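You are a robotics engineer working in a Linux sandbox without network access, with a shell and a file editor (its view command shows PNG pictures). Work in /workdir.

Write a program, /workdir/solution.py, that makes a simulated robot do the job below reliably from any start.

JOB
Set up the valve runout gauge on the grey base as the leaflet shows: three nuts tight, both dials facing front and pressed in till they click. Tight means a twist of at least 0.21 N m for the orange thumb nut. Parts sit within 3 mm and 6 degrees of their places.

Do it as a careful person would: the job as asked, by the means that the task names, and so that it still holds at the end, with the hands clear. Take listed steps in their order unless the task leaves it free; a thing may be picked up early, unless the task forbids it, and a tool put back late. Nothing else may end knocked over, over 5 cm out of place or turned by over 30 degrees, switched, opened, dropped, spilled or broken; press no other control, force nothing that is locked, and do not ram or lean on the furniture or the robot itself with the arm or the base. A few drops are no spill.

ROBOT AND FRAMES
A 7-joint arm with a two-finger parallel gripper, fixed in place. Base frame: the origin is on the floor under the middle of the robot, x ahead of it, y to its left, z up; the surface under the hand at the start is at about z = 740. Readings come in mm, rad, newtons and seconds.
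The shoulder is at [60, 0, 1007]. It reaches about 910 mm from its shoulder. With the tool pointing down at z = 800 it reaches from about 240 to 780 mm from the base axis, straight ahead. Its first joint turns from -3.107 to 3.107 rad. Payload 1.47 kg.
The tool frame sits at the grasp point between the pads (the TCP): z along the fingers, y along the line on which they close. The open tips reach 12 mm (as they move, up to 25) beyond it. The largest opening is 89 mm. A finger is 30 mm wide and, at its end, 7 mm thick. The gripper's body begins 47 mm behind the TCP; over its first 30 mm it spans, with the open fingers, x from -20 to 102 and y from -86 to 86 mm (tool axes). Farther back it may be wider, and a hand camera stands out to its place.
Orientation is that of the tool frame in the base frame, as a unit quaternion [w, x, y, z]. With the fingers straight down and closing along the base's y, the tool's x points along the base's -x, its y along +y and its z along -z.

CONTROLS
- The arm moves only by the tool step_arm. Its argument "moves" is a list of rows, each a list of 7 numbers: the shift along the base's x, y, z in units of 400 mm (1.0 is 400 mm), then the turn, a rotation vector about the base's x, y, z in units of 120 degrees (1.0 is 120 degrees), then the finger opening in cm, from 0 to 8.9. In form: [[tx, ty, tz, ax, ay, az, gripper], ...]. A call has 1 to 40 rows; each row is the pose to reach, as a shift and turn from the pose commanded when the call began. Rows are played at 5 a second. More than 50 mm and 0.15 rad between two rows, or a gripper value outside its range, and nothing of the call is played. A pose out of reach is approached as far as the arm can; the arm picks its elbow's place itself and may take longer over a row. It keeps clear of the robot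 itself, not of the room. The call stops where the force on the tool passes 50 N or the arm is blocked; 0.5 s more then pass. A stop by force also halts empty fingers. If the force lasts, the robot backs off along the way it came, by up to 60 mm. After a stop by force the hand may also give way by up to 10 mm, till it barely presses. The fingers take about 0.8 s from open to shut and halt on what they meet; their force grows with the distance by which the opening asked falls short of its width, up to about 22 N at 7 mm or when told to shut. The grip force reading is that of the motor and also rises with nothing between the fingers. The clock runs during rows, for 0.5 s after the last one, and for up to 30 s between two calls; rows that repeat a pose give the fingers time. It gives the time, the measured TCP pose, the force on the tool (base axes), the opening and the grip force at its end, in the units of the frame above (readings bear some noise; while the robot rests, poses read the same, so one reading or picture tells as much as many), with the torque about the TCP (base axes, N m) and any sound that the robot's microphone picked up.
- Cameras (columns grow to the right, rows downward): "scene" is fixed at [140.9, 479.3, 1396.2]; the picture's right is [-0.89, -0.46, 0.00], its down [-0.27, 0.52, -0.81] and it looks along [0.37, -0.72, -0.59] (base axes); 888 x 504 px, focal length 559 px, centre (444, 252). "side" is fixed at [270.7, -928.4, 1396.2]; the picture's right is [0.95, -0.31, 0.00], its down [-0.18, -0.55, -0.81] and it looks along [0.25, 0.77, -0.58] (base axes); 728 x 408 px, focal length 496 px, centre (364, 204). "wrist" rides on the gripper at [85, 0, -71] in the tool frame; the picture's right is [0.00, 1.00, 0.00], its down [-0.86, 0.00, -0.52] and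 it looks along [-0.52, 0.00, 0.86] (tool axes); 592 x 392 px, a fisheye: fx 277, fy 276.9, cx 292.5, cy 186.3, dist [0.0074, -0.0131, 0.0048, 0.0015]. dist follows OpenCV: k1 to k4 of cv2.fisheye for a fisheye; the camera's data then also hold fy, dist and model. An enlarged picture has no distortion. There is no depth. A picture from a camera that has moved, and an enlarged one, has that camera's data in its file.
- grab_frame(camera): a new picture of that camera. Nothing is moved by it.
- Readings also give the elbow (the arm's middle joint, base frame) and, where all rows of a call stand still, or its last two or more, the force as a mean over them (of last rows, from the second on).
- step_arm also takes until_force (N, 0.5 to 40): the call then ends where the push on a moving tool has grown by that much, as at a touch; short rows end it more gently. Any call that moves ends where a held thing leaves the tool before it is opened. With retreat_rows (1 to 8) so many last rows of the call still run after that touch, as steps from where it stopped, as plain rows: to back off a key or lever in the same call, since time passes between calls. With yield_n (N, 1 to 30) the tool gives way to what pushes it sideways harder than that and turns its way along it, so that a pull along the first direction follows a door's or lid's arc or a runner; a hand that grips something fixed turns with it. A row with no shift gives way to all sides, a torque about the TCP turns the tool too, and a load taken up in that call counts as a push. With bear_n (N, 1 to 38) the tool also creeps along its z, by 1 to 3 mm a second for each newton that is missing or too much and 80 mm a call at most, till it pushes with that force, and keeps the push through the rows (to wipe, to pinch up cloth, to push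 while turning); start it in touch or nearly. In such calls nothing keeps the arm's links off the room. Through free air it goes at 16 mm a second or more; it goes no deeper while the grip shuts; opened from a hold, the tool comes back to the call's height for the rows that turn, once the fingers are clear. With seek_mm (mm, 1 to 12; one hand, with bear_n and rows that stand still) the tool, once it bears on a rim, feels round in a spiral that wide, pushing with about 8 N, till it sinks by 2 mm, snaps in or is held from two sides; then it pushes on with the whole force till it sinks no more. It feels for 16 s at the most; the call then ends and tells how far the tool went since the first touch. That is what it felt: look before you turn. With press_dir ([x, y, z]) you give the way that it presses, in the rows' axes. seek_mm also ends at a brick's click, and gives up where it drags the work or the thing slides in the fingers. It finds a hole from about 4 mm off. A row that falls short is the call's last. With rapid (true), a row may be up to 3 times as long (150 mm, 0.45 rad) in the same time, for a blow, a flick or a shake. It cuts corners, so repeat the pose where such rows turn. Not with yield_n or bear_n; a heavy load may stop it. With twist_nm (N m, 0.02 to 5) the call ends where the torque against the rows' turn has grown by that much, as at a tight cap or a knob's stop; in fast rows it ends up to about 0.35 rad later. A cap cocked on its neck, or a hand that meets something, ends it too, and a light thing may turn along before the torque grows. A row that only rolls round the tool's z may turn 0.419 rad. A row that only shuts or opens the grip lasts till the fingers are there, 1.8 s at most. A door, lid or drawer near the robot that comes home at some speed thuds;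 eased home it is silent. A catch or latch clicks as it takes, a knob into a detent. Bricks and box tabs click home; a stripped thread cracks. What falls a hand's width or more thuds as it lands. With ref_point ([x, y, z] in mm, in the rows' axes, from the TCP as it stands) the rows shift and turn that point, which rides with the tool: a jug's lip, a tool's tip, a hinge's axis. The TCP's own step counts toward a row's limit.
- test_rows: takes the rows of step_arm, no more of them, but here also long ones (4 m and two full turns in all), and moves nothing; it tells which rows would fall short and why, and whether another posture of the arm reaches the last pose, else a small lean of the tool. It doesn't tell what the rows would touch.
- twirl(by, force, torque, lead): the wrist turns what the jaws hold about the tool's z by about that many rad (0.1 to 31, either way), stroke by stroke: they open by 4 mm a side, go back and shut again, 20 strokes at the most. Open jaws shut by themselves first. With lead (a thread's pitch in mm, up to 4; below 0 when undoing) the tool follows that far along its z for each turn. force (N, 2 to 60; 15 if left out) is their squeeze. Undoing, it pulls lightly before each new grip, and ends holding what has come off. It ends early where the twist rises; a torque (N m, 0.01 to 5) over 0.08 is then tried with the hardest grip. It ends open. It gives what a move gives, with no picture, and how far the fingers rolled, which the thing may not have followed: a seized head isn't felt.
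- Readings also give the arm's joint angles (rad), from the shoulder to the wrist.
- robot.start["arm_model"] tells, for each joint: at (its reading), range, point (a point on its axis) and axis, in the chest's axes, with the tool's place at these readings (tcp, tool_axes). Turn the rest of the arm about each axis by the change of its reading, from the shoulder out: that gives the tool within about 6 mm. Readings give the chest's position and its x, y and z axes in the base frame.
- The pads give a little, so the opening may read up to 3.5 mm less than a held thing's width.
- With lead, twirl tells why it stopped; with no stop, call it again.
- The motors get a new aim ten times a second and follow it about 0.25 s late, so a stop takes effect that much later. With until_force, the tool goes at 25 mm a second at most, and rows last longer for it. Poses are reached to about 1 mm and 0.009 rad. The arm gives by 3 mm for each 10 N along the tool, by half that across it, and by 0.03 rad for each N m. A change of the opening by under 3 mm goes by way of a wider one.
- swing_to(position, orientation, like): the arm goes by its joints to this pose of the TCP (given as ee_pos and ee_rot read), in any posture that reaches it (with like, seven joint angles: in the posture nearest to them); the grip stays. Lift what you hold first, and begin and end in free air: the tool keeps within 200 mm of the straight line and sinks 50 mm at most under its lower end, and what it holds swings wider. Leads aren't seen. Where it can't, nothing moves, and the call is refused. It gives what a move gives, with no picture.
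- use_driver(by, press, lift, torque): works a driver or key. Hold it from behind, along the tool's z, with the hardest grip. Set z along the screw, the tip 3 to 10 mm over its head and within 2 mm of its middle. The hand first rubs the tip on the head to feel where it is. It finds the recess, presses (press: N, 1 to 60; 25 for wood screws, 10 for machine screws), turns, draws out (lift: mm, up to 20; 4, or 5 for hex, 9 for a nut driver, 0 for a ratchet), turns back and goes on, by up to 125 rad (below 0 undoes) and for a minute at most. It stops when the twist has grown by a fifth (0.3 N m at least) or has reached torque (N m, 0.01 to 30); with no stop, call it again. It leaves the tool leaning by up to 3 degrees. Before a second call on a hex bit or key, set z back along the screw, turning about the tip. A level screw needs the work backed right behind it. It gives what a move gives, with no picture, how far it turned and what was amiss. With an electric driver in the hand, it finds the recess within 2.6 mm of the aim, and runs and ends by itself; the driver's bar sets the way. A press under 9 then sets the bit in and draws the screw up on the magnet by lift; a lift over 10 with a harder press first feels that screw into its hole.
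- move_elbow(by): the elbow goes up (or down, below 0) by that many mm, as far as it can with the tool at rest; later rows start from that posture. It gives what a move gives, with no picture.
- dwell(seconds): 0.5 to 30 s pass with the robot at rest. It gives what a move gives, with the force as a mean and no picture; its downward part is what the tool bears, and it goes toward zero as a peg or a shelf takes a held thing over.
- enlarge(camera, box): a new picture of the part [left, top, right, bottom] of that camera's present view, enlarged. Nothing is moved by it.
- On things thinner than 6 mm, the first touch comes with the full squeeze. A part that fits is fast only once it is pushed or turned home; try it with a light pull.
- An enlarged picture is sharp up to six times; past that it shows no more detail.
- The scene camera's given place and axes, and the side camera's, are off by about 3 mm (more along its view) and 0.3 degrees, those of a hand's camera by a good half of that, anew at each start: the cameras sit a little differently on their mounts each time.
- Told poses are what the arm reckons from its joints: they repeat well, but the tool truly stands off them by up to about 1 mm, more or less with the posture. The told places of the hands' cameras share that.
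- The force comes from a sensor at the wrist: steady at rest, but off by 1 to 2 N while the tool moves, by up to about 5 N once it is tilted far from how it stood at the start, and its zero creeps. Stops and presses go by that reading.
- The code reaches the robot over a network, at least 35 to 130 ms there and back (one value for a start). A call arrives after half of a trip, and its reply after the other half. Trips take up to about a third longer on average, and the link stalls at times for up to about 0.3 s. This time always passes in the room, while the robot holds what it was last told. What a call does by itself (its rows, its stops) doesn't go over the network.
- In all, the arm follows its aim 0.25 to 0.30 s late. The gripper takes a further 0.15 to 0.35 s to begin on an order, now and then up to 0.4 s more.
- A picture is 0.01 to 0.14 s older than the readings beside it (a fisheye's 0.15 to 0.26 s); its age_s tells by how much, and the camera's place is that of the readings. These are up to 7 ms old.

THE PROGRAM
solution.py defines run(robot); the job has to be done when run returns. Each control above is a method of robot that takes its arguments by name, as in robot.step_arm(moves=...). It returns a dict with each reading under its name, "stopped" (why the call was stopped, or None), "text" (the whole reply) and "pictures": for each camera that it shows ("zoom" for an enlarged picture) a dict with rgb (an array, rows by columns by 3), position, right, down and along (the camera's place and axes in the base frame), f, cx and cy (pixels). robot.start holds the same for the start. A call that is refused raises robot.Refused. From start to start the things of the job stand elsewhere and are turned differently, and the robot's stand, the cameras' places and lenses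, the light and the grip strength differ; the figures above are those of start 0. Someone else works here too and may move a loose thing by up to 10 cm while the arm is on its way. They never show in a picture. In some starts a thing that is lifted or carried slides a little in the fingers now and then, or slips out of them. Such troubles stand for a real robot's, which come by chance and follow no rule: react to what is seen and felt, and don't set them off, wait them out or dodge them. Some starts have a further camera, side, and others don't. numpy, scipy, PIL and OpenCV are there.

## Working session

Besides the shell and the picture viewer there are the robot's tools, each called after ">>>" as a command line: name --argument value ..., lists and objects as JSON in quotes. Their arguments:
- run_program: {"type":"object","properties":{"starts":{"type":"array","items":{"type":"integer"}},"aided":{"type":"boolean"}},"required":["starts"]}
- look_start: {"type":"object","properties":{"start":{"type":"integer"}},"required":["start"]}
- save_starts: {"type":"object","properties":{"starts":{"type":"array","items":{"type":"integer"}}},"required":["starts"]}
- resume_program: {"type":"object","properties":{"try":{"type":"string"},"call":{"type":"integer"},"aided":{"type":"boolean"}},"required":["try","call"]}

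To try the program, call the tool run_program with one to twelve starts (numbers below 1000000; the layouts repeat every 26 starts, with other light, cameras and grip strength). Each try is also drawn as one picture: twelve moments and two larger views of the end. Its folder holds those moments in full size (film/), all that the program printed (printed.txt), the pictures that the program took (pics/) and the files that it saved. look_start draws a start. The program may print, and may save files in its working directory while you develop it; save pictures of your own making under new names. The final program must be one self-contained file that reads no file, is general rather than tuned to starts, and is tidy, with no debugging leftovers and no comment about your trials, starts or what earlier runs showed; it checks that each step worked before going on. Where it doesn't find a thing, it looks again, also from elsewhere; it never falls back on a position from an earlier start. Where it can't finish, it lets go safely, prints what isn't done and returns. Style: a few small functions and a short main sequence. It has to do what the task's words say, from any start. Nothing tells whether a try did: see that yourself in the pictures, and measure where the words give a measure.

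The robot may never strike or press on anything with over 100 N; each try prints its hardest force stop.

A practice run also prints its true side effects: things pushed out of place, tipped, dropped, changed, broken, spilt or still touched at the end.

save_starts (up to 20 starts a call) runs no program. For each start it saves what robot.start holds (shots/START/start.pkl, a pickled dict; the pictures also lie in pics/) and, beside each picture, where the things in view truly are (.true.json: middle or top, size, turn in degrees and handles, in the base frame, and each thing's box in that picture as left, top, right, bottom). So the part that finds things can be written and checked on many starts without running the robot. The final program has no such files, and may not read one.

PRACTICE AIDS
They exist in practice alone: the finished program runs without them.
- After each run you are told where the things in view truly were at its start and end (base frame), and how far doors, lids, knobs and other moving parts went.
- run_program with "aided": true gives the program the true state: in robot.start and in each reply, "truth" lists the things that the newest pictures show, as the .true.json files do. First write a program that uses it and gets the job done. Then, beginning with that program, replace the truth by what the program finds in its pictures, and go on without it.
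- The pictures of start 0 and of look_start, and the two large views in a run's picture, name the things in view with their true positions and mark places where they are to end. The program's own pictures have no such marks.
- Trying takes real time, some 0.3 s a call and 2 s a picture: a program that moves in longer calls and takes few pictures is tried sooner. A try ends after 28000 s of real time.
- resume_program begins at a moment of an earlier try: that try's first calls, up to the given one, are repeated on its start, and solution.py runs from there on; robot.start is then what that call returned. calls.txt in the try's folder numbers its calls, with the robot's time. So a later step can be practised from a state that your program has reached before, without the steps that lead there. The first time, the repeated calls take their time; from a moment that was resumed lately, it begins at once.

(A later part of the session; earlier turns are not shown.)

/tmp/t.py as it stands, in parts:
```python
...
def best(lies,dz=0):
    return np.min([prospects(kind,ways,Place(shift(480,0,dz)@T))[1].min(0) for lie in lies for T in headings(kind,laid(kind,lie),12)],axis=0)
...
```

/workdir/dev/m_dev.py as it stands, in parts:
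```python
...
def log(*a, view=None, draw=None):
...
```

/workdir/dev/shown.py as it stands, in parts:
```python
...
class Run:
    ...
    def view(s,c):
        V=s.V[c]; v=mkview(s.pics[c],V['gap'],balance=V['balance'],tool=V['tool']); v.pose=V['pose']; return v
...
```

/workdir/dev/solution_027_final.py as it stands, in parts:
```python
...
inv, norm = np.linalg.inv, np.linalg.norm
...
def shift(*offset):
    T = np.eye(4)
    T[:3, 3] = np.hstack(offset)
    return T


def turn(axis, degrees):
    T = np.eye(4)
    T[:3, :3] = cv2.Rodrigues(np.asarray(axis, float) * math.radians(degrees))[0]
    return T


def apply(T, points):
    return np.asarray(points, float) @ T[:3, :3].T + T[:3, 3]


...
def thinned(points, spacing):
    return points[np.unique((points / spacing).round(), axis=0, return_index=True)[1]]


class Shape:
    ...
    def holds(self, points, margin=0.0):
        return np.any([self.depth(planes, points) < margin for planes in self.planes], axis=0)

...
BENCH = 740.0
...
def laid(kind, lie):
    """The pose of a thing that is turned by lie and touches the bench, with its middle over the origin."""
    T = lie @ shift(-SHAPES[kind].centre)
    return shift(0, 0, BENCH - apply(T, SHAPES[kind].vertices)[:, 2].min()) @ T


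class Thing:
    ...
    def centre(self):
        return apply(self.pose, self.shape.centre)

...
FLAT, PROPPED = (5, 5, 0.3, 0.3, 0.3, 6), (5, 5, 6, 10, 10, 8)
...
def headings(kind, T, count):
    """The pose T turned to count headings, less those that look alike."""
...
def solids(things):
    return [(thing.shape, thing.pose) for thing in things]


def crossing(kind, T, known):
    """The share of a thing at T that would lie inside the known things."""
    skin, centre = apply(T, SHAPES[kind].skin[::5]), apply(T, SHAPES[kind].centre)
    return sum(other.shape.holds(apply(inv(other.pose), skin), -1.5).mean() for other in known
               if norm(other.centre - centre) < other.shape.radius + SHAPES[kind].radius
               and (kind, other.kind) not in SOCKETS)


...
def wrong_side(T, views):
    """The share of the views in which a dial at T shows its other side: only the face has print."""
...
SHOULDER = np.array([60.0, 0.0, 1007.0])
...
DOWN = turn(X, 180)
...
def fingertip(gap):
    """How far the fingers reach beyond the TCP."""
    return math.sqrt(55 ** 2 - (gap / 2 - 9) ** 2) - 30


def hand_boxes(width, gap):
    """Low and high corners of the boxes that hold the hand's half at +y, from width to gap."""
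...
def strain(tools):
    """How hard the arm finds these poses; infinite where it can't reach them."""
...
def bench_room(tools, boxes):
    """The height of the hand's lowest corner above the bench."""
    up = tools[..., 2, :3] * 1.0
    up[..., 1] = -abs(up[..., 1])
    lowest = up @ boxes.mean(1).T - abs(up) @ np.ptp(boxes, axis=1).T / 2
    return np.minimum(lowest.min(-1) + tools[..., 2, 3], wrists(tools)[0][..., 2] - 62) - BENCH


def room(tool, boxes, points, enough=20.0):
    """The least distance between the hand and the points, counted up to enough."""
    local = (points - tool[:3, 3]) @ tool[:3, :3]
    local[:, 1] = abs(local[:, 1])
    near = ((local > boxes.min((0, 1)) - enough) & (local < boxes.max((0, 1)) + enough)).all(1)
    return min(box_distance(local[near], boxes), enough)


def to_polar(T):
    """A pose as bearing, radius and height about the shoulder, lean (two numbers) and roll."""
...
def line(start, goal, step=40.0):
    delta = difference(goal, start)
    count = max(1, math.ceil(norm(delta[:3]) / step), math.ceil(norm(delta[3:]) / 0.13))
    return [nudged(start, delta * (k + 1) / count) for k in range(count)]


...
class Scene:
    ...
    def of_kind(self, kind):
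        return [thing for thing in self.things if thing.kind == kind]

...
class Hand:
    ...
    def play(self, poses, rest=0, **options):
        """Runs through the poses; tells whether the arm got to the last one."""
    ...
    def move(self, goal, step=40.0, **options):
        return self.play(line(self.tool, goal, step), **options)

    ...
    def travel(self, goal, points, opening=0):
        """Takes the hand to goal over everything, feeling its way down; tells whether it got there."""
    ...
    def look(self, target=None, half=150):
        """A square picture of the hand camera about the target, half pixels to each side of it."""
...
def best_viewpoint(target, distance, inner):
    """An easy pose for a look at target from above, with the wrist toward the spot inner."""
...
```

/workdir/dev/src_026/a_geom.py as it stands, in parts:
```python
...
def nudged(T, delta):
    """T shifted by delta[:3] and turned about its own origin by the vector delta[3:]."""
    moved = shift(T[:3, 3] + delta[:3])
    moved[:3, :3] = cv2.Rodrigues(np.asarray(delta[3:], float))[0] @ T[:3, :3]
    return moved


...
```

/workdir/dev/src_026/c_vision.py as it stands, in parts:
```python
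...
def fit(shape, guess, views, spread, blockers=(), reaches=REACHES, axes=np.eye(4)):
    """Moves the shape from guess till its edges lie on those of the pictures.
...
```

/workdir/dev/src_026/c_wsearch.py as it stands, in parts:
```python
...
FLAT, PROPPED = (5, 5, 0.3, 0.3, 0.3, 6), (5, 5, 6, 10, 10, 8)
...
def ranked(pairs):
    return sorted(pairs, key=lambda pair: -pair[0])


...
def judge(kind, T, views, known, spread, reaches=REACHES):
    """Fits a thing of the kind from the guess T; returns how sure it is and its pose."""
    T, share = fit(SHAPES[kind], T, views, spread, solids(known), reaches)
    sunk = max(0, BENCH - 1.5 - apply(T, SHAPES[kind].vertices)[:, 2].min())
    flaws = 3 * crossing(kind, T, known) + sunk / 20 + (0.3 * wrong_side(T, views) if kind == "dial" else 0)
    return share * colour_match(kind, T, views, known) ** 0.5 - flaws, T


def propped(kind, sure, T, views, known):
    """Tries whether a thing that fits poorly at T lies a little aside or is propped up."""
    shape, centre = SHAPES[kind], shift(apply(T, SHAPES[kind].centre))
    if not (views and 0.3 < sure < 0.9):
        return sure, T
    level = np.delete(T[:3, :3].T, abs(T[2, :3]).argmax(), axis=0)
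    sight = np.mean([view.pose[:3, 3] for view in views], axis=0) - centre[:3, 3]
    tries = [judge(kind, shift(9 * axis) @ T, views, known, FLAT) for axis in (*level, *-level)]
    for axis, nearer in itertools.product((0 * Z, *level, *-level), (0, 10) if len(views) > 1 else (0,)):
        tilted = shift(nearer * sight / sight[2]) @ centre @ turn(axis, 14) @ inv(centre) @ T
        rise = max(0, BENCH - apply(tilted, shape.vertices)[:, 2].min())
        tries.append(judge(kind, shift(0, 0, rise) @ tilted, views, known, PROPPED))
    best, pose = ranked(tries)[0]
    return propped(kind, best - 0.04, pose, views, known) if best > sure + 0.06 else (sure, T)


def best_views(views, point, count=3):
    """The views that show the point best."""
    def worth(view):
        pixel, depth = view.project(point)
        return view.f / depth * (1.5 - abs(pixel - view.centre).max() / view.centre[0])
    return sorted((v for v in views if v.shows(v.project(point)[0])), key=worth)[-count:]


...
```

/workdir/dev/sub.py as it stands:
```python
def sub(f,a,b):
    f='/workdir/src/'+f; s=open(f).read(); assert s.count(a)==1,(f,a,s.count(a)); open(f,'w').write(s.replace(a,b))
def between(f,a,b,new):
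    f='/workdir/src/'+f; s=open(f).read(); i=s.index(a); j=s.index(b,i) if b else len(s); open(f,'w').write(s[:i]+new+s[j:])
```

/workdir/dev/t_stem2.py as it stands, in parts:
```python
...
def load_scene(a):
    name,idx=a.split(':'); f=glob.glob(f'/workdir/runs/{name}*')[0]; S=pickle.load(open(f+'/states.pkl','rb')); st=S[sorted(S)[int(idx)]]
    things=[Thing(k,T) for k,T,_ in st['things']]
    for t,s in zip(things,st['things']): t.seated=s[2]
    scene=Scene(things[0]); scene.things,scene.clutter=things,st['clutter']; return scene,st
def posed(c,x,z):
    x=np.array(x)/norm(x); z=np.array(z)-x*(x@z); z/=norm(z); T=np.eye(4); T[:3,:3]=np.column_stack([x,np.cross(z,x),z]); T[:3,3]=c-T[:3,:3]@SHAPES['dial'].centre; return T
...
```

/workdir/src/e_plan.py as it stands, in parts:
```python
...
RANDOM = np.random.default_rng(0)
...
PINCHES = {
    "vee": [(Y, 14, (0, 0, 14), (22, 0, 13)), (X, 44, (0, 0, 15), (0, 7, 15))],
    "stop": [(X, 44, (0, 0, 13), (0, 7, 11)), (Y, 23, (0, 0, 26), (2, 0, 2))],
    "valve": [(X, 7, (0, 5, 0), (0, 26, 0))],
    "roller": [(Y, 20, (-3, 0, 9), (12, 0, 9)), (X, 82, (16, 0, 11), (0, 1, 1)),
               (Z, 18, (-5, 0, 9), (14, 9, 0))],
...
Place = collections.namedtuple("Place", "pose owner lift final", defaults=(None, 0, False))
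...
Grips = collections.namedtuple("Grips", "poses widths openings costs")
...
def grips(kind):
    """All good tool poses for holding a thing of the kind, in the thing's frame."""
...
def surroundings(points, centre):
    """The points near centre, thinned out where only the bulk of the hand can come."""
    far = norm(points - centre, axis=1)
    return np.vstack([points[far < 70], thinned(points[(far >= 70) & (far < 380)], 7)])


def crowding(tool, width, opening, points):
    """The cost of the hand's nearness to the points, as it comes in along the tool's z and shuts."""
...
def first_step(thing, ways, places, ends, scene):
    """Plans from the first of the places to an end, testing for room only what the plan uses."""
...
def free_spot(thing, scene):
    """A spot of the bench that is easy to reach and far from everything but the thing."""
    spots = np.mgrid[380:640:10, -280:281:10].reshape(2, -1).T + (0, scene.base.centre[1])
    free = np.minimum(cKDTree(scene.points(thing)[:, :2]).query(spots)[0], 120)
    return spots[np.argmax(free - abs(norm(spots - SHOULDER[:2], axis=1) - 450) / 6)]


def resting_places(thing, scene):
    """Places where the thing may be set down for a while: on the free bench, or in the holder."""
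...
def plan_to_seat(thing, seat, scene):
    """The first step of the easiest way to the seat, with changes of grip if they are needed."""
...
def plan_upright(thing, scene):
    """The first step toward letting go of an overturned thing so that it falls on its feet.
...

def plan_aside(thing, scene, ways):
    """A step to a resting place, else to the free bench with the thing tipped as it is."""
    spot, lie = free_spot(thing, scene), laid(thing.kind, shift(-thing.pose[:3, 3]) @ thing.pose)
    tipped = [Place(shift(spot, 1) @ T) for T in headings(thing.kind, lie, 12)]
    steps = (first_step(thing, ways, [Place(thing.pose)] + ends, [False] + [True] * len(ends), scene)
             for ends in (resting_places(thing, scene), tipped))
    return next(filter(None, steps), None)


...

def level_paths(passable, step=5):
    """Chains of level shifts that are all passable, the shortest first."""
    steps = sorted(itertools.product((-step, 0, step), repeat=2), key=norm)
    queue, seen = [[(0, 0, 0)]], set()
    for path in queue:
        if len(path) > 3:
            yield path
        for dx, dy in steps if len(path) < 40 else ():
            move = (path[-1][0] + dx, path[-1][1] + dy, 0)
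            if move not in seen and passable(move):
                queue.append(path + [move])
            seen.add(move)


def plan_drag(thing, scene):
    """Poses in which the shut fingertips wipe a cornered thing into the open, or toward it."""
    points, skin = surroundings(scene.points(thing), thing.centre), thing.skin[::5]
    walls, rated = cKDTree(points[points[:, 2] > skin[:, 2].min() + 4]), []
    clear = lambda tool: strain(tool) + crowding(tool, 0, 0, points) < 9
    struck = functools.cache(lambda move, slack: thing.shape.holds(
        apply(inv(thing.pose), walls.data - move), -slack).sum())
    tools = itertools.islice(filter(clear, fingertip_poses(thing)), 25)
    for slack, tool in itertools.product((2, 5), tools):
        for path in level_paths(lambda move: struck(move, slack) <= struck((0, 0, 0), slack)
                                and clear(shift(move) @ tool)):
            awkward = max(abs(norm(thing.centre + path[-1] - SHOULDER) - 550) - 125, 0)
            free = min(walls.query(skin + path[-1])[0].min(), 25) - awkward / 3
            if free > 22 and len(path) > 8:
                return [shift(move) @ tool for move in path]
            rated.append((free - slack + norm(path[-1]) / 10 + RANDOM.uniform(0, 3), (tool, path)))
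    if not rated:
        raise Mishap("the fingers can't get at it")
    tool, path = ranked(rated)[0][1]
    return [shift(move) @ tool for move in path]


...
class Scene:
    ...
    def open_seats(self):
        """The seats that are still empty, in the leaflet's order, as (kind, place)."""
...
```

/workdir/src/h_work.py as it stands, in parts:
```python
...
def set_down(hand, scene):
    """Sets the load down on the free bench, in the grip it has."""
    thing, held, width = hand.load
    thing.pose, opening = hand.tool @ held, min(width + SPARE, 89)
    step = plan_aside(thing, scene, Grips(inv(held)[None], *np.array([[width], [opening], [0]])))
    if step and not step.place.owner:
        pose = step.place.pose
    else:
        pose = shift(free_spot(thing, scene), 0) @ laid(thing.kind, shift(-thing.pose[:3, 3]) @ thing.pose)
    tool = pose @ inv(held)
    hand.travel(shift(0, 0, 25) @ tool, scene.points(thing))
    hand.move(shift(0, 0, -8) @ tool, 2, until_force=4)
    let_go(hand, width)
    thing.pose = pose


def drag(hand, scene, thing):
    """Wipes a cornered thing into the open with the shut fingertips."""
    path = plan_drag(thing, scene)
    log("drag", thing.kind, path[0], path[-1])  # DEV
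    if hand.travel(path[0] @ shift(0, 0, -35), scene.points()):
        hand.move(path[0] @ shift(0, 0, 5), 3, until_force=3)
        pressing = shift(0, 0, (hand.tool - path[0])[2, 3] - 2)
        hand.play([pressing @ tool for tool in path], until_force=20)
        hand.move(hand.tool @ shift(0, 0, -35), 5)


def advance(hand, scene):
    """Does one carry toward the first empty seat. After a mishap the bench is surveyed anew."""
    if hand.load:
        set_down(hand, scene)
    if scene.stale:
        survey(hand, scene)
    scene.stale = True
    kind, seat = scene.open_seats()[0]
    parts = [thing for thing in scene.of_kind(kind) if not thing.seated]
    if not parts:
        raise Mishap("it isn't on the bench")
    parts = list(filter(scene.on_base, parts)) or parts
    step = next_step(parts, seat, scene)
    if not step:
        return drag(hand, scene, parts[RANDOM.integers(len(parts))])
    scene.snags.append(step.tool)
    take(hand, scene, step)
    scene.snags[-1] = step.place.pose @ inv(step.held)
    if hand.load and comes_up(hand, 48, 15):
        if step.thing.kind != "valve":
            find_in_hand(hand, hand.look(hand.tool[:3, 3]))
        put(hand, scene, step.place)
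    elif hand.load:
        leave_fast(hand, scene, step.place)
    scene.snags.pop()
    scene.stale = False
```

View /tmp/a.png

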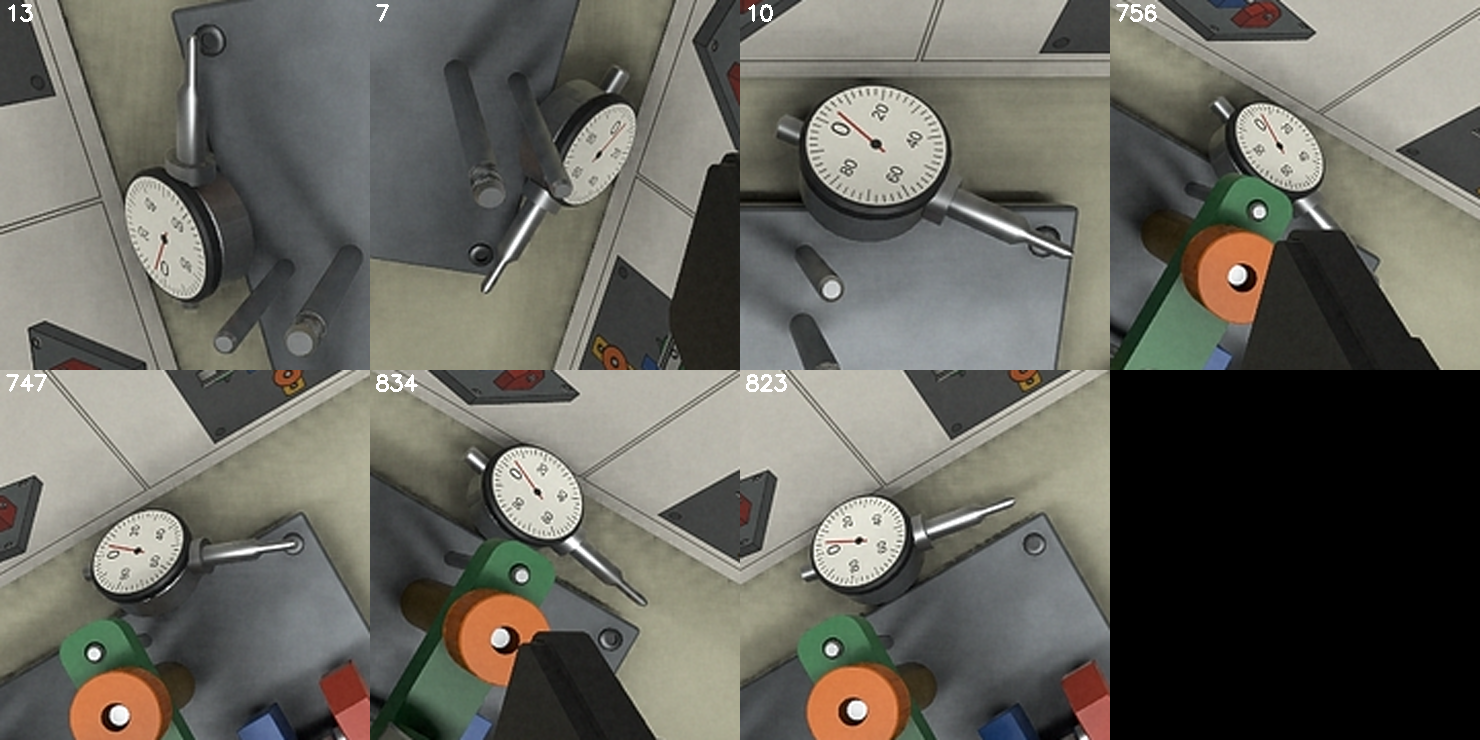

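```bash
cd /workdir/dev; cp -r ../src src_027; grep -A5 "drag dial" ../runs/027_start40/log.txt | grep -v "===" | cut -c1-200 | sed -n '15,52p'; cat > t_prop.py <<'EOF'
from t_stem2 import *
import multiprocessing as mp
def job(arg):
    a,c0,c1=arg
    scene,st=load_scene(a); r=Run(a.split(':')[0]); vs=[r.view(c) for c in sorted(r.V) if c0<c<=c1]
    dials=[t for t in scene.of_kind('dial') if not t.seated]; known=[t for t in scene.things if t not in dials]; out=[]
    for t in dials:
        t0=time.time(); near=best_views(vs,t.centre); s0,T=judge('dial',t.pose,near,known,FLAT); s,T=propped('dial',s0,T,near,known)
        out.append('%s %.2f %s -> %.2f %s %s %.0fs'%(a,s0,t.centre.round(),s,apply(T,t.shape.centre).round(),T[2,:3].round(2),time.time()-t0))
    return '\n'.join(out)
if __name__=='__main__':
    with mp.Pool(6) as p:
        for o in p.imap(job,[('027_start40:1',14,41),('027_start40:9',181,206),('027_start40:11',228,253),('027_start40:14',294,319),('027_start40:24',738,763),('027_start47:1',14,39),('026_start15:1',14,41),('027_start49:1',14,41),('027_start44:1',14,41)]): print(o)
EOF
nproc; python3 - <<'EOF'
from sub import *
sub('c_wsearch.py','''    for axis, nearer in itertools.product((0 * Z, *level, *-level), (0, 10) if len(views) > 1 else (0,)):
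        tilted = shift(nearer * sight / sight[2]) @ centre @ turn(axis, 14) @ inv(centre) @ T
''','''    tilts = [np.eye(4)] + [turn(axis, angle) for axis in level for angle in (14, -14, 30, -30)]
    for tilt, nearer in itertools.product(tilts, (0, 10) if len(views) > 1 else (0,)):
        tilted = shift(nearer * sight / sight[2]) @ centre @ tilt @ inv(centre) @ T
''')
EOF
OMP_NUM_THREADS=1 timeout 500 python3 t_prop.py
```

```text
870 drag dial <[760.3 145.1 790.6] [-138.6   80.    -0. ]> <[675.3  25.1 790.6] [-138.6   80.    -0. ]>
871    . step_arm 27  t 3189.90 [754.7, 135.3, 897.4] F [0.4, 0.0, 0.2] T [0.04, 0.04, 0.03] gap 0.00 q [ 0.2  0.8 -0.2  1.2  0.5  1.   0.9] 
872    . step_arm 5 {'until_force': 12} t 3194.90 [754.4, 134.5, 822.5] F [0.4, 0.0, 0.3] T [0.03, 0.05, 0.04] gap 0.00 q [ 0.2  0.8 -0.1  1.3  0.5  0.9  0.9] 
873    . step_arm 14 {'until_force': 3} t 3198.30 [760.1, 146.7, 785.4] F [0.4, -0.2, 0.3] T [0.02, 0.08, 0.04] gap 0.00 q [ 0.2  0.9 -0.1  1.2  0.5  0.8  0.9] 
874    . step_arm 32 {'until_force': 20} t 3206.10 [675.9, 25.2, 783.7] F [0.7, -0.4, 0.1] T [0.1, 0.09, 0.05] gap 0.00 q [ 0.1  0.6 -0.1  1.8  0.6  0.7  0.6] 
875    . step_arm 8  t 3208.30 [670.1, 14.3, 816.7] F [0.8, 0.0, 0.1] T [0.04, 0.1, 0.05] gap 0.00 q [ 0.1  0.6 -0.1  1.8  0.6  0.7  0.6] 
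--
900 drag dial <[779.6 144.3 780. ] [ 88.6 153.5  31.3]> <[694.6  24.3 780. ] [ 88.6 153.5  31.3]>
901    . step_arm 15  t 3276.80 [773.7, 133.3, 928.1] F [0.4, -0.1, 0.4] T [0.02, 0.06, 0.03] gap 0.00 q [-0.1  0.8  0.3  1.   0.   1.1 -2. ] 
902    . step_arm 6 {'until_force': 12} t 3282.60 [773.4, 134.2, 813.2] F [0.6, -0.1, 0.4] T [0.05, 0.08, 0.05] gap 0.00 q [-0.1  1.   0.3  1.2  0.   0.8 -2. ] 
903    . step_arm 14 {'until_force': 3} t 3285.60 [778.9, 143.0, 784.8] F [0.7, 0.2, 0.9] T [0.01, 0.05, 0.03] gap 0.00 q [-0.1  1.   0.3  1.1  0.   0.8 -2. ] stopped in row 12: FORCE
904    . step_arm 32 {'until_force': 20} t 3293.40 [694.0, 24.6, 783.3] F [1.0, -0.5, 0.3] T [0.11, 0.12, 0.04] gap 0.00 q [-0.4  0.7  0.4  1.7  0.1  0.6 -2.2] 
905    . step_arm 8  t 3295.70 [687.9, 14.3, 815.6] F [0.3, -0.1, 0.4] T [0.04, 0.04, 0.02] gap 0.00 q [-0.4  0.7  0.4  1.7  0.1  0.7 -2.2] 
--
932 drag dial <[780.  135.4 780. ] [-121.9 -121.9  -29.4]> <[695.   25.4 780. ] [-121.9 -121.9  -29.4]>
933    . step_arm 16  t 3370.00 [774.5, 125.8, 891.3] F [0.5, -0.3, 0.6] T [0.06, 0.07, 0.04] gap 0.00 q [ 0.   0.8  0.1  1.1  0.2  1.  -1.6] 
934    . step_arm 5 {'until_force': 12} t 3375.10 [772.9, 124.4, 811.9] F [0.6, 0.3, 0.4] T [-0.01, 0.08, 0.04] gap 0.00 q [ 0.   0.9  0.1  1.2  0.2  0.8 -1.6] 
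935    . step_arm 14 {'until_force': 3} t 3378.10 [779.6, 132.9, 785.8] F [0.3, -0.3, 0.6] T [0.06, 0.06, 0.04] gap 0.00 q [ 0.   1.   0.1  1.1  0.2  0.8 -1.6] stopped in row 12: FORCE
936    . step_arm 30 {'until_force': 20} t 3385.50 [694.7, 25.5, 783.5] F [0.6, 0.0, 0.5] T [0.03, 0.08, 0.03] gap 0.00 q [-0.2  0.7  0.2  1.7  0.3  0.6 -1.9] 
937    . step_arm 8  t 3387.70 [687.9, 15.3, 815.8] F [0.8, -0.1, 0.4] T [0.03, 0.1, 0.05] gap 0.00 q [-0.2  0.6  0.2  1.7  0.3  0.7 -1.9] 
--
962 drag dial <[779.1 136.5 780. ] [ 88.6 153.5  31.3]> <[694.1  21.5 780. ] [ 88.6 153.5  31.3]>
963    . step_arm 15  t 3466.00 [772.7, 126.3, 929.4] F [0.6, 0.0, 1.1] T [0.02, 0.09, 0.03] gap 0.00 q [-0.2  0.9  0.5  1.1 -0.1  1.1 -1.9] 
964    . step_arm 6 {'until_force': 12} t 3471.80 [773.2, 126.2, 811.9] F [0.6, -0.4, 0.3] T [0.08, 0.07, 0.05] gap 0.00 q [-0.2  1.   0.5  1.2 -0.1  0.8 -2. ] 
965    . step_arm 14 {'until_force': 3} t 3474.90 [778.4, 135.2, 785.1] F [0.7, 0.0, 0.8] T [0.06, 0.06, 0.04] gap 0.00 q [-0.2  1.   0.5  1.1 -0.1  0.8 -2. ] stopped in row 12: FORCE
966    . step_arm 31 {'until_force': 20} t 3482.50 [693.7, 21.3, 782.7] F [0.3, -0.1, 0.6] T [0.04, 0.04, 0.02] gap 0.00 q [-0.5  0.8  0.5  1.7 -0.1  0.6 -2.2] 
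967    . step_arm 8  t 3484.70 [687.9, 10.6, 815.6] F [0.5, -0.6, 0.6] T [0.1, 0.07, 0.05] gap 0.00 q [-0.5  0.7  0.6  1.7 -0.1  0.7 -2.2] 
--
994 drag dial <[779.8 133.2 780. ] [ 88.6 153.5  31.3]> <[694.8  23.2 780. ] [ 88.6 153.5  31.3]>
995    . step_arm 15  t 3542.80 [773.9, 122.7, 929.6] F [0.5, -0.1, 0.1] T [0.07, 0.07, 0.04] gap 0.00 q [-0.1  0.8  0.3  1.1  0.1  1.1 -2. ] 
996    . step_arm 6 {'until_force': 12} t 3549.40 [773.6, 123.6, 812.1] F [0.6, -0.3, 0.4] T [0.08, 0.07, 0.04] gap 0.00 q [-0.1  0.9  0.2  1.2  0.1  0.8 -2.1] 
997    . step_arm 14 {'until_force': 3} t 3552.60 [779.2, 131.9, 784.8] F [0.6, -0.2, 0.4] T [0.06, 0.09, 0.04] gap 0.00 q [-0.   1.   0.2  1.1  0.1  0.8 -2.1] stopped in row 13: FORCE
998    . step_arm 30 {'until_force': 20} t 3560.00 [694.1, 23.0, 782.8] F [0.3, -0.5, 0.4] T [0.09, 0.04, 0.04] gap 0.00 q [-0.3  0.7  0.3  1.7  0.2  0.6 -2.3] 
999    . step_arm 8  t 3562.20 [688.6, 12.4, 815.5] F [0.4, 0.1, 0.3] T [0.03, 0.04, 0.03] gap 0.00 q [-0.3  0.6  0.3  1.7  0.2  0.7 -2.3] 
--
1024 drag dial <[780.3 120.5 780. ] [-81.  140.4  14.3]> <[695.3  20.5 780. ] [-81.  140.4  14.3]>
1025    . step_arm 3  t 3633.70 [408.3, 385.1, 1005.0] F [0.4, -0.3, 0.6] T [0.04, 0.02, 0.04] gap 88.30 q [-0.3  0.1  1.   1.9  0.5  1.1 -1.6] 
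1026    . swing_to 0 {'position': [408.3, 385.1, 1005.0], 'orientation': [-0.229, 0.484, 0.835, 0.13], 'like': [0.8361822941536564, 0.3, 0, 1.6, 0, 1.2, -1.4995444846166448]} t 3635.30 [408.0, 385.1, 
2
027_start40:1 0.97 [ 685. -163.  749.] -> 0.97 [ 685. -163.  749.] [-1.  0. -0.] 0s
027_start40:1 0.84 [770. 139. 756.] -> 0.84 [770. 139. 756.] [-0.97  0.   -0.23] 4s
027_start40:9 0.96 [ 685. -163.  749.] -> 0.96 [ 685. -163.  749.] [-1.  0. -0.] 0s
027_start40:9 0.82 [770. 140. 756.] -> 0.82 [770. 140. 756.] [-0.97  0.   -0.22] 4s
027_start40:11 0.98 [ 685. -163.  749.] -> 0.98 [ 685. -163.  749.] [-1.  0. -0.] 0s
027_start40:11 0.81 [770. 140. 756.] -> 0.91 [767. 139. 762.] [-0.82  0.48 -0.32] 3s
027_start40:14 0.96 [ 685. -163.  749.] -> 0.96 [ 685. -163.  749.] [-1.  0. -0.] 0s
027_start40:14 0.82 [771. 139. 756.] -> 0.82 [771. 138. 756.] [-0.97  0.   -0.22] 4s
027_start40:24 0.96 [ 685. -163.  749.] -> 0.96 [ 685. -163.  749.] [-1.  0. -0.] 0s
027_start40:24 0.83 [770. 139. 756.] -> 0.83 [770. 139. 756.] [-0.97  0.   -0.22] 4s
027_start47:1 0.90 [ 406. -257.  749.] -> 0.90 [ 406. -257.  749.] [-1. -0.  0.] 0s
027_start47:1 0.95 [ 595. -473.  749.] -> 0.95 [ 595. -473.  749.] [-1. -0.  0.] 0s
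026_start15:1 0.91 [637. 198. 761.] -> 0.91 [637. 198. 761.] [-0.93  0.   -0.38] 0s
026_start15:1 0.75 [791.  96. 756.] -> 0.75 [791.  96. 756.] [ 0.   -0.95  0.31] 4s
027_start49:1 0.90 [576. -95. 749.] -> 0.90 [576. -95. 749.] [-1. -0.  0.] 3s
027_start49:1 0.87 [ 581. -146.  756.] -> 0.87 [ 582. -146.  756.] [-0.97  0.   -0.22] 2s
027_start44:1 0.94 [487. -35. 749.] -> 0.94 [488. -34. 749.] [-1.  0. -0.] 0s
027_start44:1 0.90 [590. -65. 756.] -> 0.90 [590. -65. 756.] [-0.97 -0.   -0.22] 0s
```

```bash
cd /workdir/dev; cat > t_prop2.py <<'EOF'
from t_stem2 import *
true=posed(np.array([766,139,765.]),[-0.65,-0.01,-0.76],[0.36,0.88,-0.32]); ims=[]
for a,c0,c1 in [('027_start40:1',14,41),('027_start40:9',181,206),('027_start40:14',294,319),('027_start40:24',738,763)]:
    scene,st=load_scene(a); r=Run(a.split(':')[0]); vs=[r.view(c) for c in sorted(r.V) if c0<c<=c1]
    dials=[t for t in scene.of_kind('dial') if not t.seated]; known=[t for t in scene.things if t not in dials]
    t=max(dials,key=lambda t:t.centre[0]); near=best_views(vs,t.centre)
    for name,T0,sp in (('est',t.pose,FLAT),('est',t.pose,PROPPED),('true',true,PROPPED)):
        s,T=judge('dial',T0,near,known,sp); print(a,name,len(near),'%.2f'%s,apply(T,t.shape.centre).round(),T[2,:3].round(2),'cross %.3f'%crossing('dial',T,known),'side',wrong_side(T,near),'share %.2f'%fit(t.shape,T,near,sp,solids(known))[1])
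EOF
python3 t_prop2.py; sed -n '/^def fit/,/^def /p' ../src/c_vision.py
```

```text
027_start40:1 est 2 0.84 [770. 139. 756.] [-0.97  0.   -0.23] cross 0.000 side 0.0 share 0.84
027_start40:1 est 2 0.81 [770. 139. 758.] [-0.96  0.   -0.29] cross 0.012 side 0.0 share 0.84
027_start40:1 true 2 0.97 [765. 140. 764.] [-0.76  0.56 -0.31] cross 0.000 side 0.0 share 0.97
027_start40:9 est 2 0.82 [770. 140. 756.] [-0.97  0.   -0.22] cross 0.000 side 0.0 share 0.82
027_start40:9 est 2 0.83 [770. 140. 756.] [-0.98  0.08 -0.18] cross 0.000 side 0.0 share 0.85
027_start40:9 true 2 0.94 [765. 140. 763.] [-0.76  0.57 -0.3 ] cross 0.000 side 0.0 share 0.93
027_start40:14 est 2 0.82 [771. 138. 756.] [-0.97  0.   -0.22] cross 0.000 side 0.0 share 0.83
027_start40:14 est 2 0.85 [771. 139. 755.] [-0.99  0.02 -0.12] cross 0.000 side 0.0 share 0.84
027_start40:14 true 2 0.94 [765. 140. 764.] [-0.77  0.56 -0.29] cross 0.000 side 0.0 share 0.93
027_start40:24 est 2 0.83 [770. 139. 756.] [-0.97  0.   -0.22] cross 0.000 side 0.0 share 0.84
027_start40:24 est 2 0.81 [770. 139. 758.] [-0.97  0.   -0.23] cross 0.012 side 0.0 share 0.81
027_start40:24 true 2 0.95 [765. 140. 764.] [-0.77  0.56 -0.31] cross 0.000 side 0.0 share 0.94
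def fit(shape, guess, views, spread, blockers=(), reaches=REACHES, axes=np.eye(4)):
    """Moves the shape from guess till its edges lie on those of the pictures.

    spread holds how far it may shift along (mm) and turn about (degrees) the given axes.
    Returns the pose and the share of its visible edges that the pictures bear out, with an
    allowance for a shiny thing, whose outline mirrors its surroundings.
    """
    frame = np.kron(np.eye(2), axes[:3, :3])
    prior = frame @ np.diag(np.r_[spread[:3], np.radians(spread[3:])] ** -2.0) @ frame.T
    T, share = guess, 0.0
    for reach in reaches:
        found = [f for f in (edge_offsets(v, shape, T, reach, blockers) for v in views) if f]
        if not found:
            return guess, 0.0
        away, delta = difference(T, guess), np.zeros(6)
        for blur in np.linspace(0.6, 0.25, 6) * reach:
            matrix, vector, borne = prior.copy(), -prior @ away, []
            for motion, offsets, strength, weight, pixel in found:
                width = np.maximum(1.2 * pixel, max(blur, 0.3 + shape.glint / 10))[:, None]
                odds = strength * np.exp(-0.5 * ((offsets - (motion @ delta)[:, None]) / width) ** 2)
                total = odds.sum(1) + 1e-9
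                support = total / (total + 0.15)
                trust = weight * support / (3 * width[:, 0]) ** 2
                matrix += motion.T @ (motion * trust[:, None])
                vector += motion.T @ (trust * (odds * offsets).sum(1) / total)
                borne.append((weight @ np.minimum(total / 0.3, 1), weight.sum()))
            delta = np.linalg.solve(matrix, vector)
        T, share = nudged(T, delta), np.divide(*np.sum(borne, axis=0))
    return T, share * (1 + shape.glint / 18)
```

```bash
cd /workdir/dev; cp src_027/c_wsearch.py ../src/c_wsearch.py; cat > t_prop3.py <<'EOF'
from t_stem2 import *
rng=np.random.default_rng(1)
for a,c0,c1 in [('027_start40:1',14,41),('027_start40:14',294,319),('027_start40:24',738,763),('026_start15:1',14,41),('027_start40:29',876,901)]:
    scene,st=load_scene(a); r=Run(a.split(':')[0]); vs=[r.view(c) for c in sorted(r.V) if c0<c<=c1]
    dials=[t for t in scene.of_kind('dial') if not t.seated]; known=[t for t in scene.things if t not in dials]
    t=max(dials,key=lambda t:t.centre[0]); near=best_views(vs,t.centre); c=shift(t.centre); t0=time.time()
    s0=judge('dial',t.pose,near,known,FLAT)[0]; best=(s0,t.pose); hist=[]
    for rnd in range(3):
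        c=shift(apply(best[1],t.shape.centre))
        tries=[judge('dial',nudged(c,rng.normal((0,0,2,0,0,0),(3,3,4,0.35,0.35,0.1)))@inv(c)@best[1],near,known,PROPPED) for _ in range(40)]
        hist.append(np.round([s for s,_ in ranked(tries)[:4]],2).tolist()); best=ranked(tries+[best])[0]
    print(a,'%.2f'%s0,hist,apply(best[1],t.shape.centre).round(),best[1][2,:3].round(2),'%.0fs'%(time.time()-t0),flush=True)
EOF
python3 t_prop3.py; sed -n '/^def nudged/,/^def /p' ../src/a_geom.py
```

```text
027_start40:1 0.84 [[0.98, 0.86, 0.85, 0.84], [0.98, 0.98, 0.98, 0.97], [0.98, 0.98, 0.92, 0.91]] [765. 140. 764.] [-0.76  0.57 -0.3 ] 6s
027_start40:14 0.82 [[0.92, 0.85, 0.84, 0.81], [0.94, 0.94, 0.94, 0.93], [0.94, 0.92, 0.91, 0.86]] [765. 139. 762.] [-0.83  0.51 -0.22] 6s
027_start40:24 0.83 [[0.88, 0.86, 0.82, 0.82], [0.96, 0.94, 0.91, 0.9], [0.97, 0.95, 0.94, 0.94]] [765. 140. 764.] [-0.77  0.57 -0.3 ] 6s
026_start15:1 0.75 [[0.77, 0.76, 0.72, 0.71], [0.81, 0.77, 0.77, 0.77], [0.81, 0.8, 0.79, 0.77]] [796.  90. 765.] [ 0.48 -0.83  0.28] 6s
027_start40:29 0.89 [[0.93, 0.87, 0.86, 0.84], [0.89, 0.86, 0.86, 0.85], [0.95, 0.89, 0.86, 0.85]] [775. 144. 748.] [-0.99 -0.07  0.11] 7s
def nudged(T, delta):
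    """T shifted by delta[:3] and turned about its own origin by the vector delta[3:]."""
    moved = shift(T[:3, 3] + delta[:3])
    moved[:3, :3] = cv2.Rodrigues(np.asarray(delta[3:], float))[0] @ T[:3, :3]
    return moved


def difference(A, B):
```

```bash
cd /workdir/dev; python3 - <<'EOF'
from sub import *
between('e_plan.py','def plan_aside(','def level_paths','''def plan_aside(thing, pose, scene, ways):
    """A step from the pose to a resting place, else to the free bench with the thing tipped as it is."""
    spot, lie = free_spot(thing, scene), laid(thing.kind, shift(-pose[:3, 3]) @ pose)
    tipped = [Place(shift(spot, 1) @ T) for T in headings(thing.kind, lie, 12)]
    steps = (first_step(thing, ways, [Place(pose)] + ends, [False] + [True] * len(ends), scene)
             for ends in (resting_places(thing, scene), tipped))
    return next(filter(None, steps), None)


def next_step(parts, seat, scene):
    """Brings one of the parts nearer to the seat or out of its corner, or takes away what is in its way.

    At the last, a part is gripped a little askew: it turns square as the fingers shut.
    """
    steps = ([step for thing in parts if (step := plan_to_seat(thing, seat, scene))]
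             or [step for thing in parts if (step := plan_upright(thing, scene))])
    if steps:
        return min(steps, key=lambda step: step.cost)
    neighbours = [thing for thing in scene.others(*parts) if thing.kind in PINCHES and not thing.seated
                  and any(cKDTree(part.skin).query(thing.skin)[0].min() < 25 for part in parts)]
    starts = [(thing, thing.pose) for thing in parts + neighbours]
    starts += [(thing, shift(thing.centre) @ turn(Z, skew) @ shift(-thing.centre) @ thing.pose)
               for thing in parts for skew in (14, -14)]
    steps = (plan_aside(thing, pose, scene, grips(thing.kind)) for thing, pose in starts)
    return next(filter(None, steps), None)


def fingertip_poses(spots, near):
    """Poses with the shut fingertips at one of the spots, the easiest and nearest first."""
    leans = [turn(Z, heading) @ turn(Y, lean) @ turn(Z, roll) @ DOWN for roll in range(0, 360, 30)
             for lean, heading in [(0, 0), *itertools.product((20, 40), range(0, 360, 60))]]
    tools = np.array([shift(spot) @ lean @ shift(0, 0, -fingertip(0)) for spot in spots for lean in leans])
    costs = strain(tools) + norm((tools[:, :3, 3] - near)[:, :2], axis=1) / 15
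    return tools[np.argsort(costs + RANDOM.uniform(0, 0.5, len(costs)))[:np.isfinite(costs).sum()]]


def plan_push(thing, scene):
    """Poses in which the shut fingertips push a cornered thing straight to where it can be gripped."""
    points, skin, boxes = surroundings(scene.points(thing), thing.centre), thing.skin, hand_boxes(0, 0)
    floor, ways = skin[:, 2].min(), [turn(Z, heading)[:3, 0] for heading in range(0, 360, 15)]
    walls = points[points[:, 2] > floor + 4]
    struck = lambda move: thing.shape.holds(apply(inv(thing.pose), walls - move), -3).sum()
    clear = lambda tool: strain(tool) + crowding(tool, 0, 0, points) < 9
    inward = lambda way: norm(thing.centre + 60 * way - SHOULDER) + RANDOM.uniform(0, 30)
    for way in sorted(ways, key=inward):
        moves = list(itertools.takewhile(lambda move: struck(move) <= struck(0),
                                         np.outer(np.arange(0, 120, 5), way)))
        rear = thing.centre + way * ((skin - thing.centre) @ way).min()
        tools = (shift(0, 0, floor + 3 - BENCH - bench_room(tool, boxes)) @ tool
                 for tool in fingertip_poses([rear - 10 * way, rear - 20 * way], rear) if len(moves) > 8)
        tools = (tool for tool in tools if room(tool, boxes, skin) > 1.5 and clear(tool))
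        for tool in itertools.islice(tools, 4):
            path = list(itertools.takewhile(clear, (shift(move) @ tool for move in moves)))
            if len(path) > 8:
                if plan_aside(thing, shift(moves[len(path) - 3]) @ thing.pose, scene, grips(thing.kind)):
                    return [shift(0, 0, 7) @ tool for tool in path]
                break
    return None


''')
sub('e_plan.py','''def plan_drag(thing, scene):
    """Poses in which the shut fingertips wipe a cornered thing into the open, or toward it."""''','''def plan_wipe(thing, scene):
    """Poses in which the shut fingertips, bearing on its top, wipe a cornered thing toward the open."""''')
sub('e_plan.py','''    tools = itertools.islice(filter(clear, fingertip_poses(thing)), 25)
''','''    tops = thinned(thing.skin[thing.skin[:, 2] > thing.skin[:, 2].max() - 2.5], 12)
    tools = itertools.islice(filter(clear, fingertip_poses(tops, thing.centre)), 25)
''')
sub('h_work.py','''plan_aside(thing, scene, Grips(''','''plan_aside(thing, thing.pose, scene, Grips(''')
between('h_work.py','def drag(','def advance','''def look_closer(hand, scene, thing):
    """Sees a thing from three sides, and tries whether it is tipped otherwise than it seemed."""
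    views, others = [], scene.others(thing)
    for aside in (-400, 0, 400):
        hand.travel(best_viewpoint(thing.centre, 290, (350, thing.centre[1] + aside)), scene.points(), 89)
        views.append(hand.look(thing.centre))
    sure, pose = first = judge(thing.kind, thing.pose, views, others, FLAT)
    for jolts in RANDOM.normal((0, 0, 2, 0, 0, 0), (3, 3, 4, 0.35, 0.35, 0.1), (3, 50, 6)):
        centre = shift(apply(pose, thing.shape.centre))
        sure, pose = ranked([(sure, pose)] + [
            judge(thing.kind, nudged(centre, jolt) @ inv(centre) @ pose, views, others, PROPPED)
            for jolt in jolts])[0]
    log("closer", thing.kind, first[0], sure, thing.pose, pose, draw=[(thing.shape, pose)])  # DEV
    if sure > max(first[0] + 0.06, 0.8):
        thing.pose = pose


def drag(hand, scene, thing):
    """Pushes or wipes a cornered thing into the open with the shut fingertips."""
    path = RANDOM.random() < 0.75 and plan_push(thing, scene) or plan_wipe(thing, scene)
    log("drag", thing.kind, thing.centre, path[0], path[-1])  # DEV
    above = shift(0, 0, 12) @ path[0]
    if hand.travel(above @ shift(0, 0, -30), scene.points()):
        hand.play(line(hand.tool, above, 5) + line(above, shift(0, 0, -5) @ path[0], 3), until_force=3)
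        pressing = shift(0, 0, (hand.tool - path[0])[2, 3] - 2)
        hand.play([pressing @ tool for tool in path], until_force=20)
        above = shift(0, 0, 12) @ hand.tool
        hand.play(line(hand.tool, above, 5) + line(above, above @ shift(0, 0, -30), 10))


''')
sub('h_work.py','''    if not step:
        return drag(hand, scene, parts[RANDOM.integers(len(parts))])
''','''    if not step:
        thing = parts[RANDOM.integers(len(parts))]
        look_closer(hand, scene, thing)
        if not (step := next_step([thing], seat, scene)):
            return drag(hand, scene, thing)
''')
EOF
cat > t_stuck.py <<'EOF'
# t_stuck.py run:state ... : what the planner does with the scene that a run saw last
from t_stem2 import *
for a in sys.argv[1:]:
    scene,st=load_scene(a)
    for n in range(3):
        kind,seat=scene.open_seats()[0]; parts=[t for t in scene.of_kind(kind) if not t.seated]
        print(a,'call',st['call'],kind,[((t.centre).round(),t.pose[2,:3].round(1),t.pose[:2,2].round(1)) for t in parts]); t0=time.time()
        if not parts: break
        step=next_step(parts,seat,scene); print('   step',step and (step.thing.kind,round(step.cost,1)),'%.0fs'%(time.time()-t0)); t0=time.time()
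        if step: break
        try:
            path=plan_push(parts[0],scene); how='push' if path else 'wipe'; t1=time.time(); path=path or plan_wipe(parts[0],scene)
            tool=path[0]; move=(path[-1]-tool)[:3,3]; print('   ',how,(tool[:3,3]).round(),np.degrees(to_polar(tool)[3:]).round(),move.round(),len(path),'%.0fs %.0fs'%(t1-t0,time.time()-t1)); parts[0].pose=shift(move)@parts[0].pose
        except Mishap as m: print('   ',m,'%.0fs'%(time.time()-t0)); break
EOF
timeout 550 python3 t_stuck.py 027_start44:1 027_start44:2 027_start44:4 027_start40:27 027_start40:30 027_start40:34 026_start15:17 026_start15:23 027_start49:15 2>&1 | grep -v "^plan" | cut -c1-200
```

```text
027_start44:1 call 45 stop [(array([842., 228., 759.]), array([-0., -0.,  1.]), array([-0.,  0.]))]
   step ('stop', np.float64(10.8)) 2s
027_start44:2 call 77 stop [(array([900., 216., 759.]), array([-0., -0.,  1.]), array([-0., -0.]))]
   step None 1s
    wipe [876. 222. 797.] [-11. -39. -75.] [-195.   55.    0.] 40 1s 10s
027_start44:2 call 77 stop [(array([705., 271., 759.]), array([-0., -0.,  1.]), array([-0., -0.]))]
   step ('stop', np.float64(6.2)) 0s
027_start44:4 call 142 stop [(array([906., 217., 759.]), array([-0., -0.,  1.]), array([-0., -0.]))]
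   step None 1s
    wipe [878. 222. 796.] [-10. -39. -45.] [-195.   65.    0.] 40 1s 8s
027_start44:4 call 142 stop [(array([711., 282., 759.]), array([-0., -0.,  1.]), array([-0., -0.]))]
   step ('stop', np.float64(6.5)) 0s
027_start40:27 call 813 dial [(array([770., 139., 756.]), array([-1. ,  0. , -0.2]), array([0.5, 0.8]))]
   step ('dial', np.float64(21.8)) 12s
027_start40:30 call 905 dial [(array([776., 143., 749.]), array([-1., -0.,  0.]), array([0.3, 0.9]))]
   step None 6s
    wipe [780. 144. 780.] [  15.  -13. -109.] [ -85. -120.    0.] 32 2s 2s
027_start40:30 call 905 dial [(array([691.,  23., 749.]), array([-1., -0.,  0.]), array([0.3, 0.9]))]
   step ('dial', np.float64(13.9)) 1s
027_start40:34 call 1031 dial [(array([777., 119., 749.]), array([-1.,  0.,  0.]), array([0.2, 1. ]))]
   step None 6s
    wipe [780. 121. 780.] [ 15. -13. -80.] [ -85. -100.    0.] 28 2s 2s
027_start40:34 call 1031 dial [(array([692.,  19., 749.]), array([-1.,  0.,  0.]), array([0.2, 1. ]))]
   step ('dial', np.float64(13.6)) 1s
026_start15:17 call 396 dial [(array([789.,  72., 756.]), array([-0. , -1. ,  0.3]), array([-0.1,  0.9]))]
   step None 4s
    wipe [779.  83. 803.] [ -2. -20.   7.] [-100. -145.    0.] 38 3s 4s
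026_start15:17 call 396 dial [(array([689., -73., 756.]), array([-0. , -1. ,  0.3]), array([-0.1,  0.9]))]
   step ('dial', np.float64(8.6)) 0s
026_start15:23 call 578 dial [(array([793.,  49., 755.]), array([-0.1, -1. ,  0.2]), array([-0.1,  1. ]))]
   step None 3s
    wipe [782.  47. 801.] [ 17. -11. 154.] [-105. -125.    0.] 35 3s 4s
026_start15:23 call 578 dial [(array([688., -76., 755.]), array([-0.1, -1. ,  0.2]), array([-0.1,  1. ]))]
   step ('dial', np.float64(10.1)) 0s
027_start49:15 call 348 dial [(array([576., -95., 749.]), array([-1., -0.,  0.]), array([-0.3, -1. ])), (array([ 583., -147.,  756.]), array([-1. ,  0. , -0.2]), array([-0.5, -0.9]))]
   step ('dial', np.float64(12.3)) 30s
```

```bash
cd /workdir/dev; cat > t_push.py <<'EOF'
from t_stem2 import *
LIB['log']=lambda *a,**k: None
for a in sys.argv[1:]:
    scene,st=load_scene(a); kind,seat=scene.open_seats()[0]; thing=[t for t in scene.of_kind(kind) if not t.seated][0]; print(a,thing.centre.round())
    points, skin, boxes = surroundings(scene.points(thing), thing.centre), thing.skin, hand_boxes(0, 0)
    floor = skin[:, 2].min(); walls = points[points[:, 2] > floor + 4]
    struck = lambda move: thing.shape.holds(apply(inv(thing.pose), walls - move), -3).sum()
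    clear = lambda tool: strain(tool) + crowding(tool, 0, 0, points) < 9
    for h in range(0,360,15):
        way=turn(Z,h)[:3,0]
        moves = list(itertools.takewhile(lambda move: struck(move) <= struck(0), np.outer(np.arange(0, 120, 5), way)))
        if len(moves)<=8: print(h,len(moves),end=' | '); continue
        rear = thing.centre + way * ((skin - thing.centre) @ way).min()
        tools = [shift(0, 0, floor + 3 - BENCH - bench_room(tool, boxes)) @ tool for tool in fingertip_poses([rear - 10 * way, rear - 20 * way], rear)]
        t1=[t for t in tools if room(t,boxes,skin)>1.5]; t2=[t for t in t1 if clear(t)]
        L=[len(list(itertools.takewhile(clear, (shift(move) @ tool for move in moves)))) for tool in t2[:8]]
        print('\n',h,len(moves),'rear',rear.round(),'tools',len(tools),len(t1),len(t2),L,[ (n,bool(plan_aside(thing,shift(moves[n])@thing.pose,scene,grips(kind)))) for n in (len(moves)-3,)] , 'best room',max([room(t,boxes,points) for t in t1],default=None))
    print()
EOF
timeout 500 python3 t_push.py 027_start40:30 026_start15:17 027_start44:2 | cut -c1-220
```

```text
027_start40:30 [776. 143. 749.]
0 1 | 15 1 | 30 1 | 45 1 | 60 2 | 75 4 | 
 90 24 rear [776. 101. 749.] tools 143 112 33 [1, 1, 1, 1, 1, 1, 1, 1] [(21, False)] best room 9.989516273346824
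105 7 | 120 7 | 135 8 | 
 150 24 rear [791. 134. 749.] tools 105 55 0 [] [(21, False)] best room 0.0

 165 24 rear [797. 138. 749.] tools 93 46 0 [] [(21, False)] best room 0.0

 180 24 rear [802. 143. 749.] tools 82 25 0 [] [(21, False)] best room 0.0

 195 20 rear [804. 151. 749.] tools 81 21 0 [] [(17, False)] best room 0.0
210 2 | 225 3 | 240 3 | 255 5 | 
 270 24 rear [776. 187. 749.] tools 94 63 0 [] [(21, True)] best room 0.0
285 3 | 300 2 | 315 1 | 330 1 | 345 1 | 
026_start15:17 [789.  72. 756.]
0 2 | 15 2 | 30 2 | 45 3 | 60 5 | 75 7 | 
 90 24 rear [789.  30. 756.] tools 140 115 31 [4, 6, 8, 3, 4, 1, 8, 10] [(21, False)] best room 10.646142629999819

 105 22 rear [800.  31. 756.] tools 140 106 0 [] [(19, False)] best room 0.7111491546472664

 120 11 rear [809.  38. 756.] tools 128 113 0 [] [(8, False)] best room 0.0
135 8 | 150 6 | 165 6 | 180 6 | 195 6 | 210 6 | 225 8 | 
 240 11 rear [808. 104. 756.] tools 92 17 0 [] [(8, False)] best room 0.0

 255 20 rear [800. 112. 756.] tools 105 29 0 [] [(17, True)] best room 0.0

 270 24 rear [789. 116. 756.] tools 140 52 0 [] [(21, False)] best room 0.0
285 8 | 300 4 | 315 3 | 330 3 | 345 2 | 
027_start44:2 [900. 216. 759.]

 0 24 rear [882. 216. 759.] tools 22 22 5 [4, 2, 1, 6, 3] [(21, False)] best room 8.489737633027357

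 15 24 rear [887. 212. 759.] tools 24 20 3 [2, 2, 2] [(21, False)] best room 9.842510555086164

 30 24 rear [890. 210. 759.] tools 24 18 1 [1] [(21, False)] best room 6.307750901976159

 45 24 rear [892. 207. 759.] tools 24 18 0 [] [(21, False)] best room 0.23158907096438242

 60 24 rear [892. 202. 759.] tools 24 20 0 [] [(21, False)] best room 0.0

 75 24 rear [895. 197. 759.] tools 24 22 0 [] [(21, False)] best room 0.0

 90 24 rear [900. 194. 759.] tools 24 18 0 [] [(21, False)] best room 0.0

 105 24 rear [906. 194. 759.] tools 0 0 0 [] [(21, True)] best room None

 120 24 rear [911. 196. 759.] tools 0 0 0 [] [(21, True)] best room None

 135 24 rear [916. 200. 759.] tools 0 0 0 [] [(21, True)] best room None

 150 24 rear [920. 204. 759.] tools 0 0 0 [] [(21, True)] best room None

 165 24 rear [921. 210. 759.] tools 0 0 0 [] [(21, True)] best room None

 180 24 rear [918. 216. 759.] tools 0 0 0 [] [(21, False)] best room None

 195 23 rear [914. 219. 759.] tools 0 0 0 [] [(20, False)] best room None

 210 21 rear [910. 222. 759.] tools 0 0 0 [] [(18, False)] best room None

 225 24 rear [909. 224. 759.] tools 0 0 0 [] [(21, False)] best room None

 240 24 rear [908. 229. 759.] tools 0 0 0 [] [(21, False)] best room None

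 255 24 rear [905. 235. 759.] tools 0 0 0 [] [(21, False)] best room None

 270 24 rear [900. 238. 759.] tools 0 0 0 [] [(21, False)] best room None

 285 24 rear [894. 238. 759.] tools 0 0 0 [] [(21, False)] best room None

 300 24 rear [889. 235. 759.] tools 22 11 8 [3, 3, 4, 3, 1, 4, 4, 3] [(21, False)] best room 20.0

 315 24 rear [884. 232. 759.] tools 22 14 11 [4, 3, 4, 6, 1, 5, 6, 6] [(21, False)] best room 20.0

 330 24 rear [880. 227. 759.] tools 22 18 14 [4, 1, 2, 5, 5, 1, 4, 2] [(21, False)] best room 16.07604544245233

 345 24 rear [880. 221. 759.] tools 22 19 9 [4, 1, 4, 5, 7, 1, 6, 3] [(21, False)] best room 11.856656350715014
```

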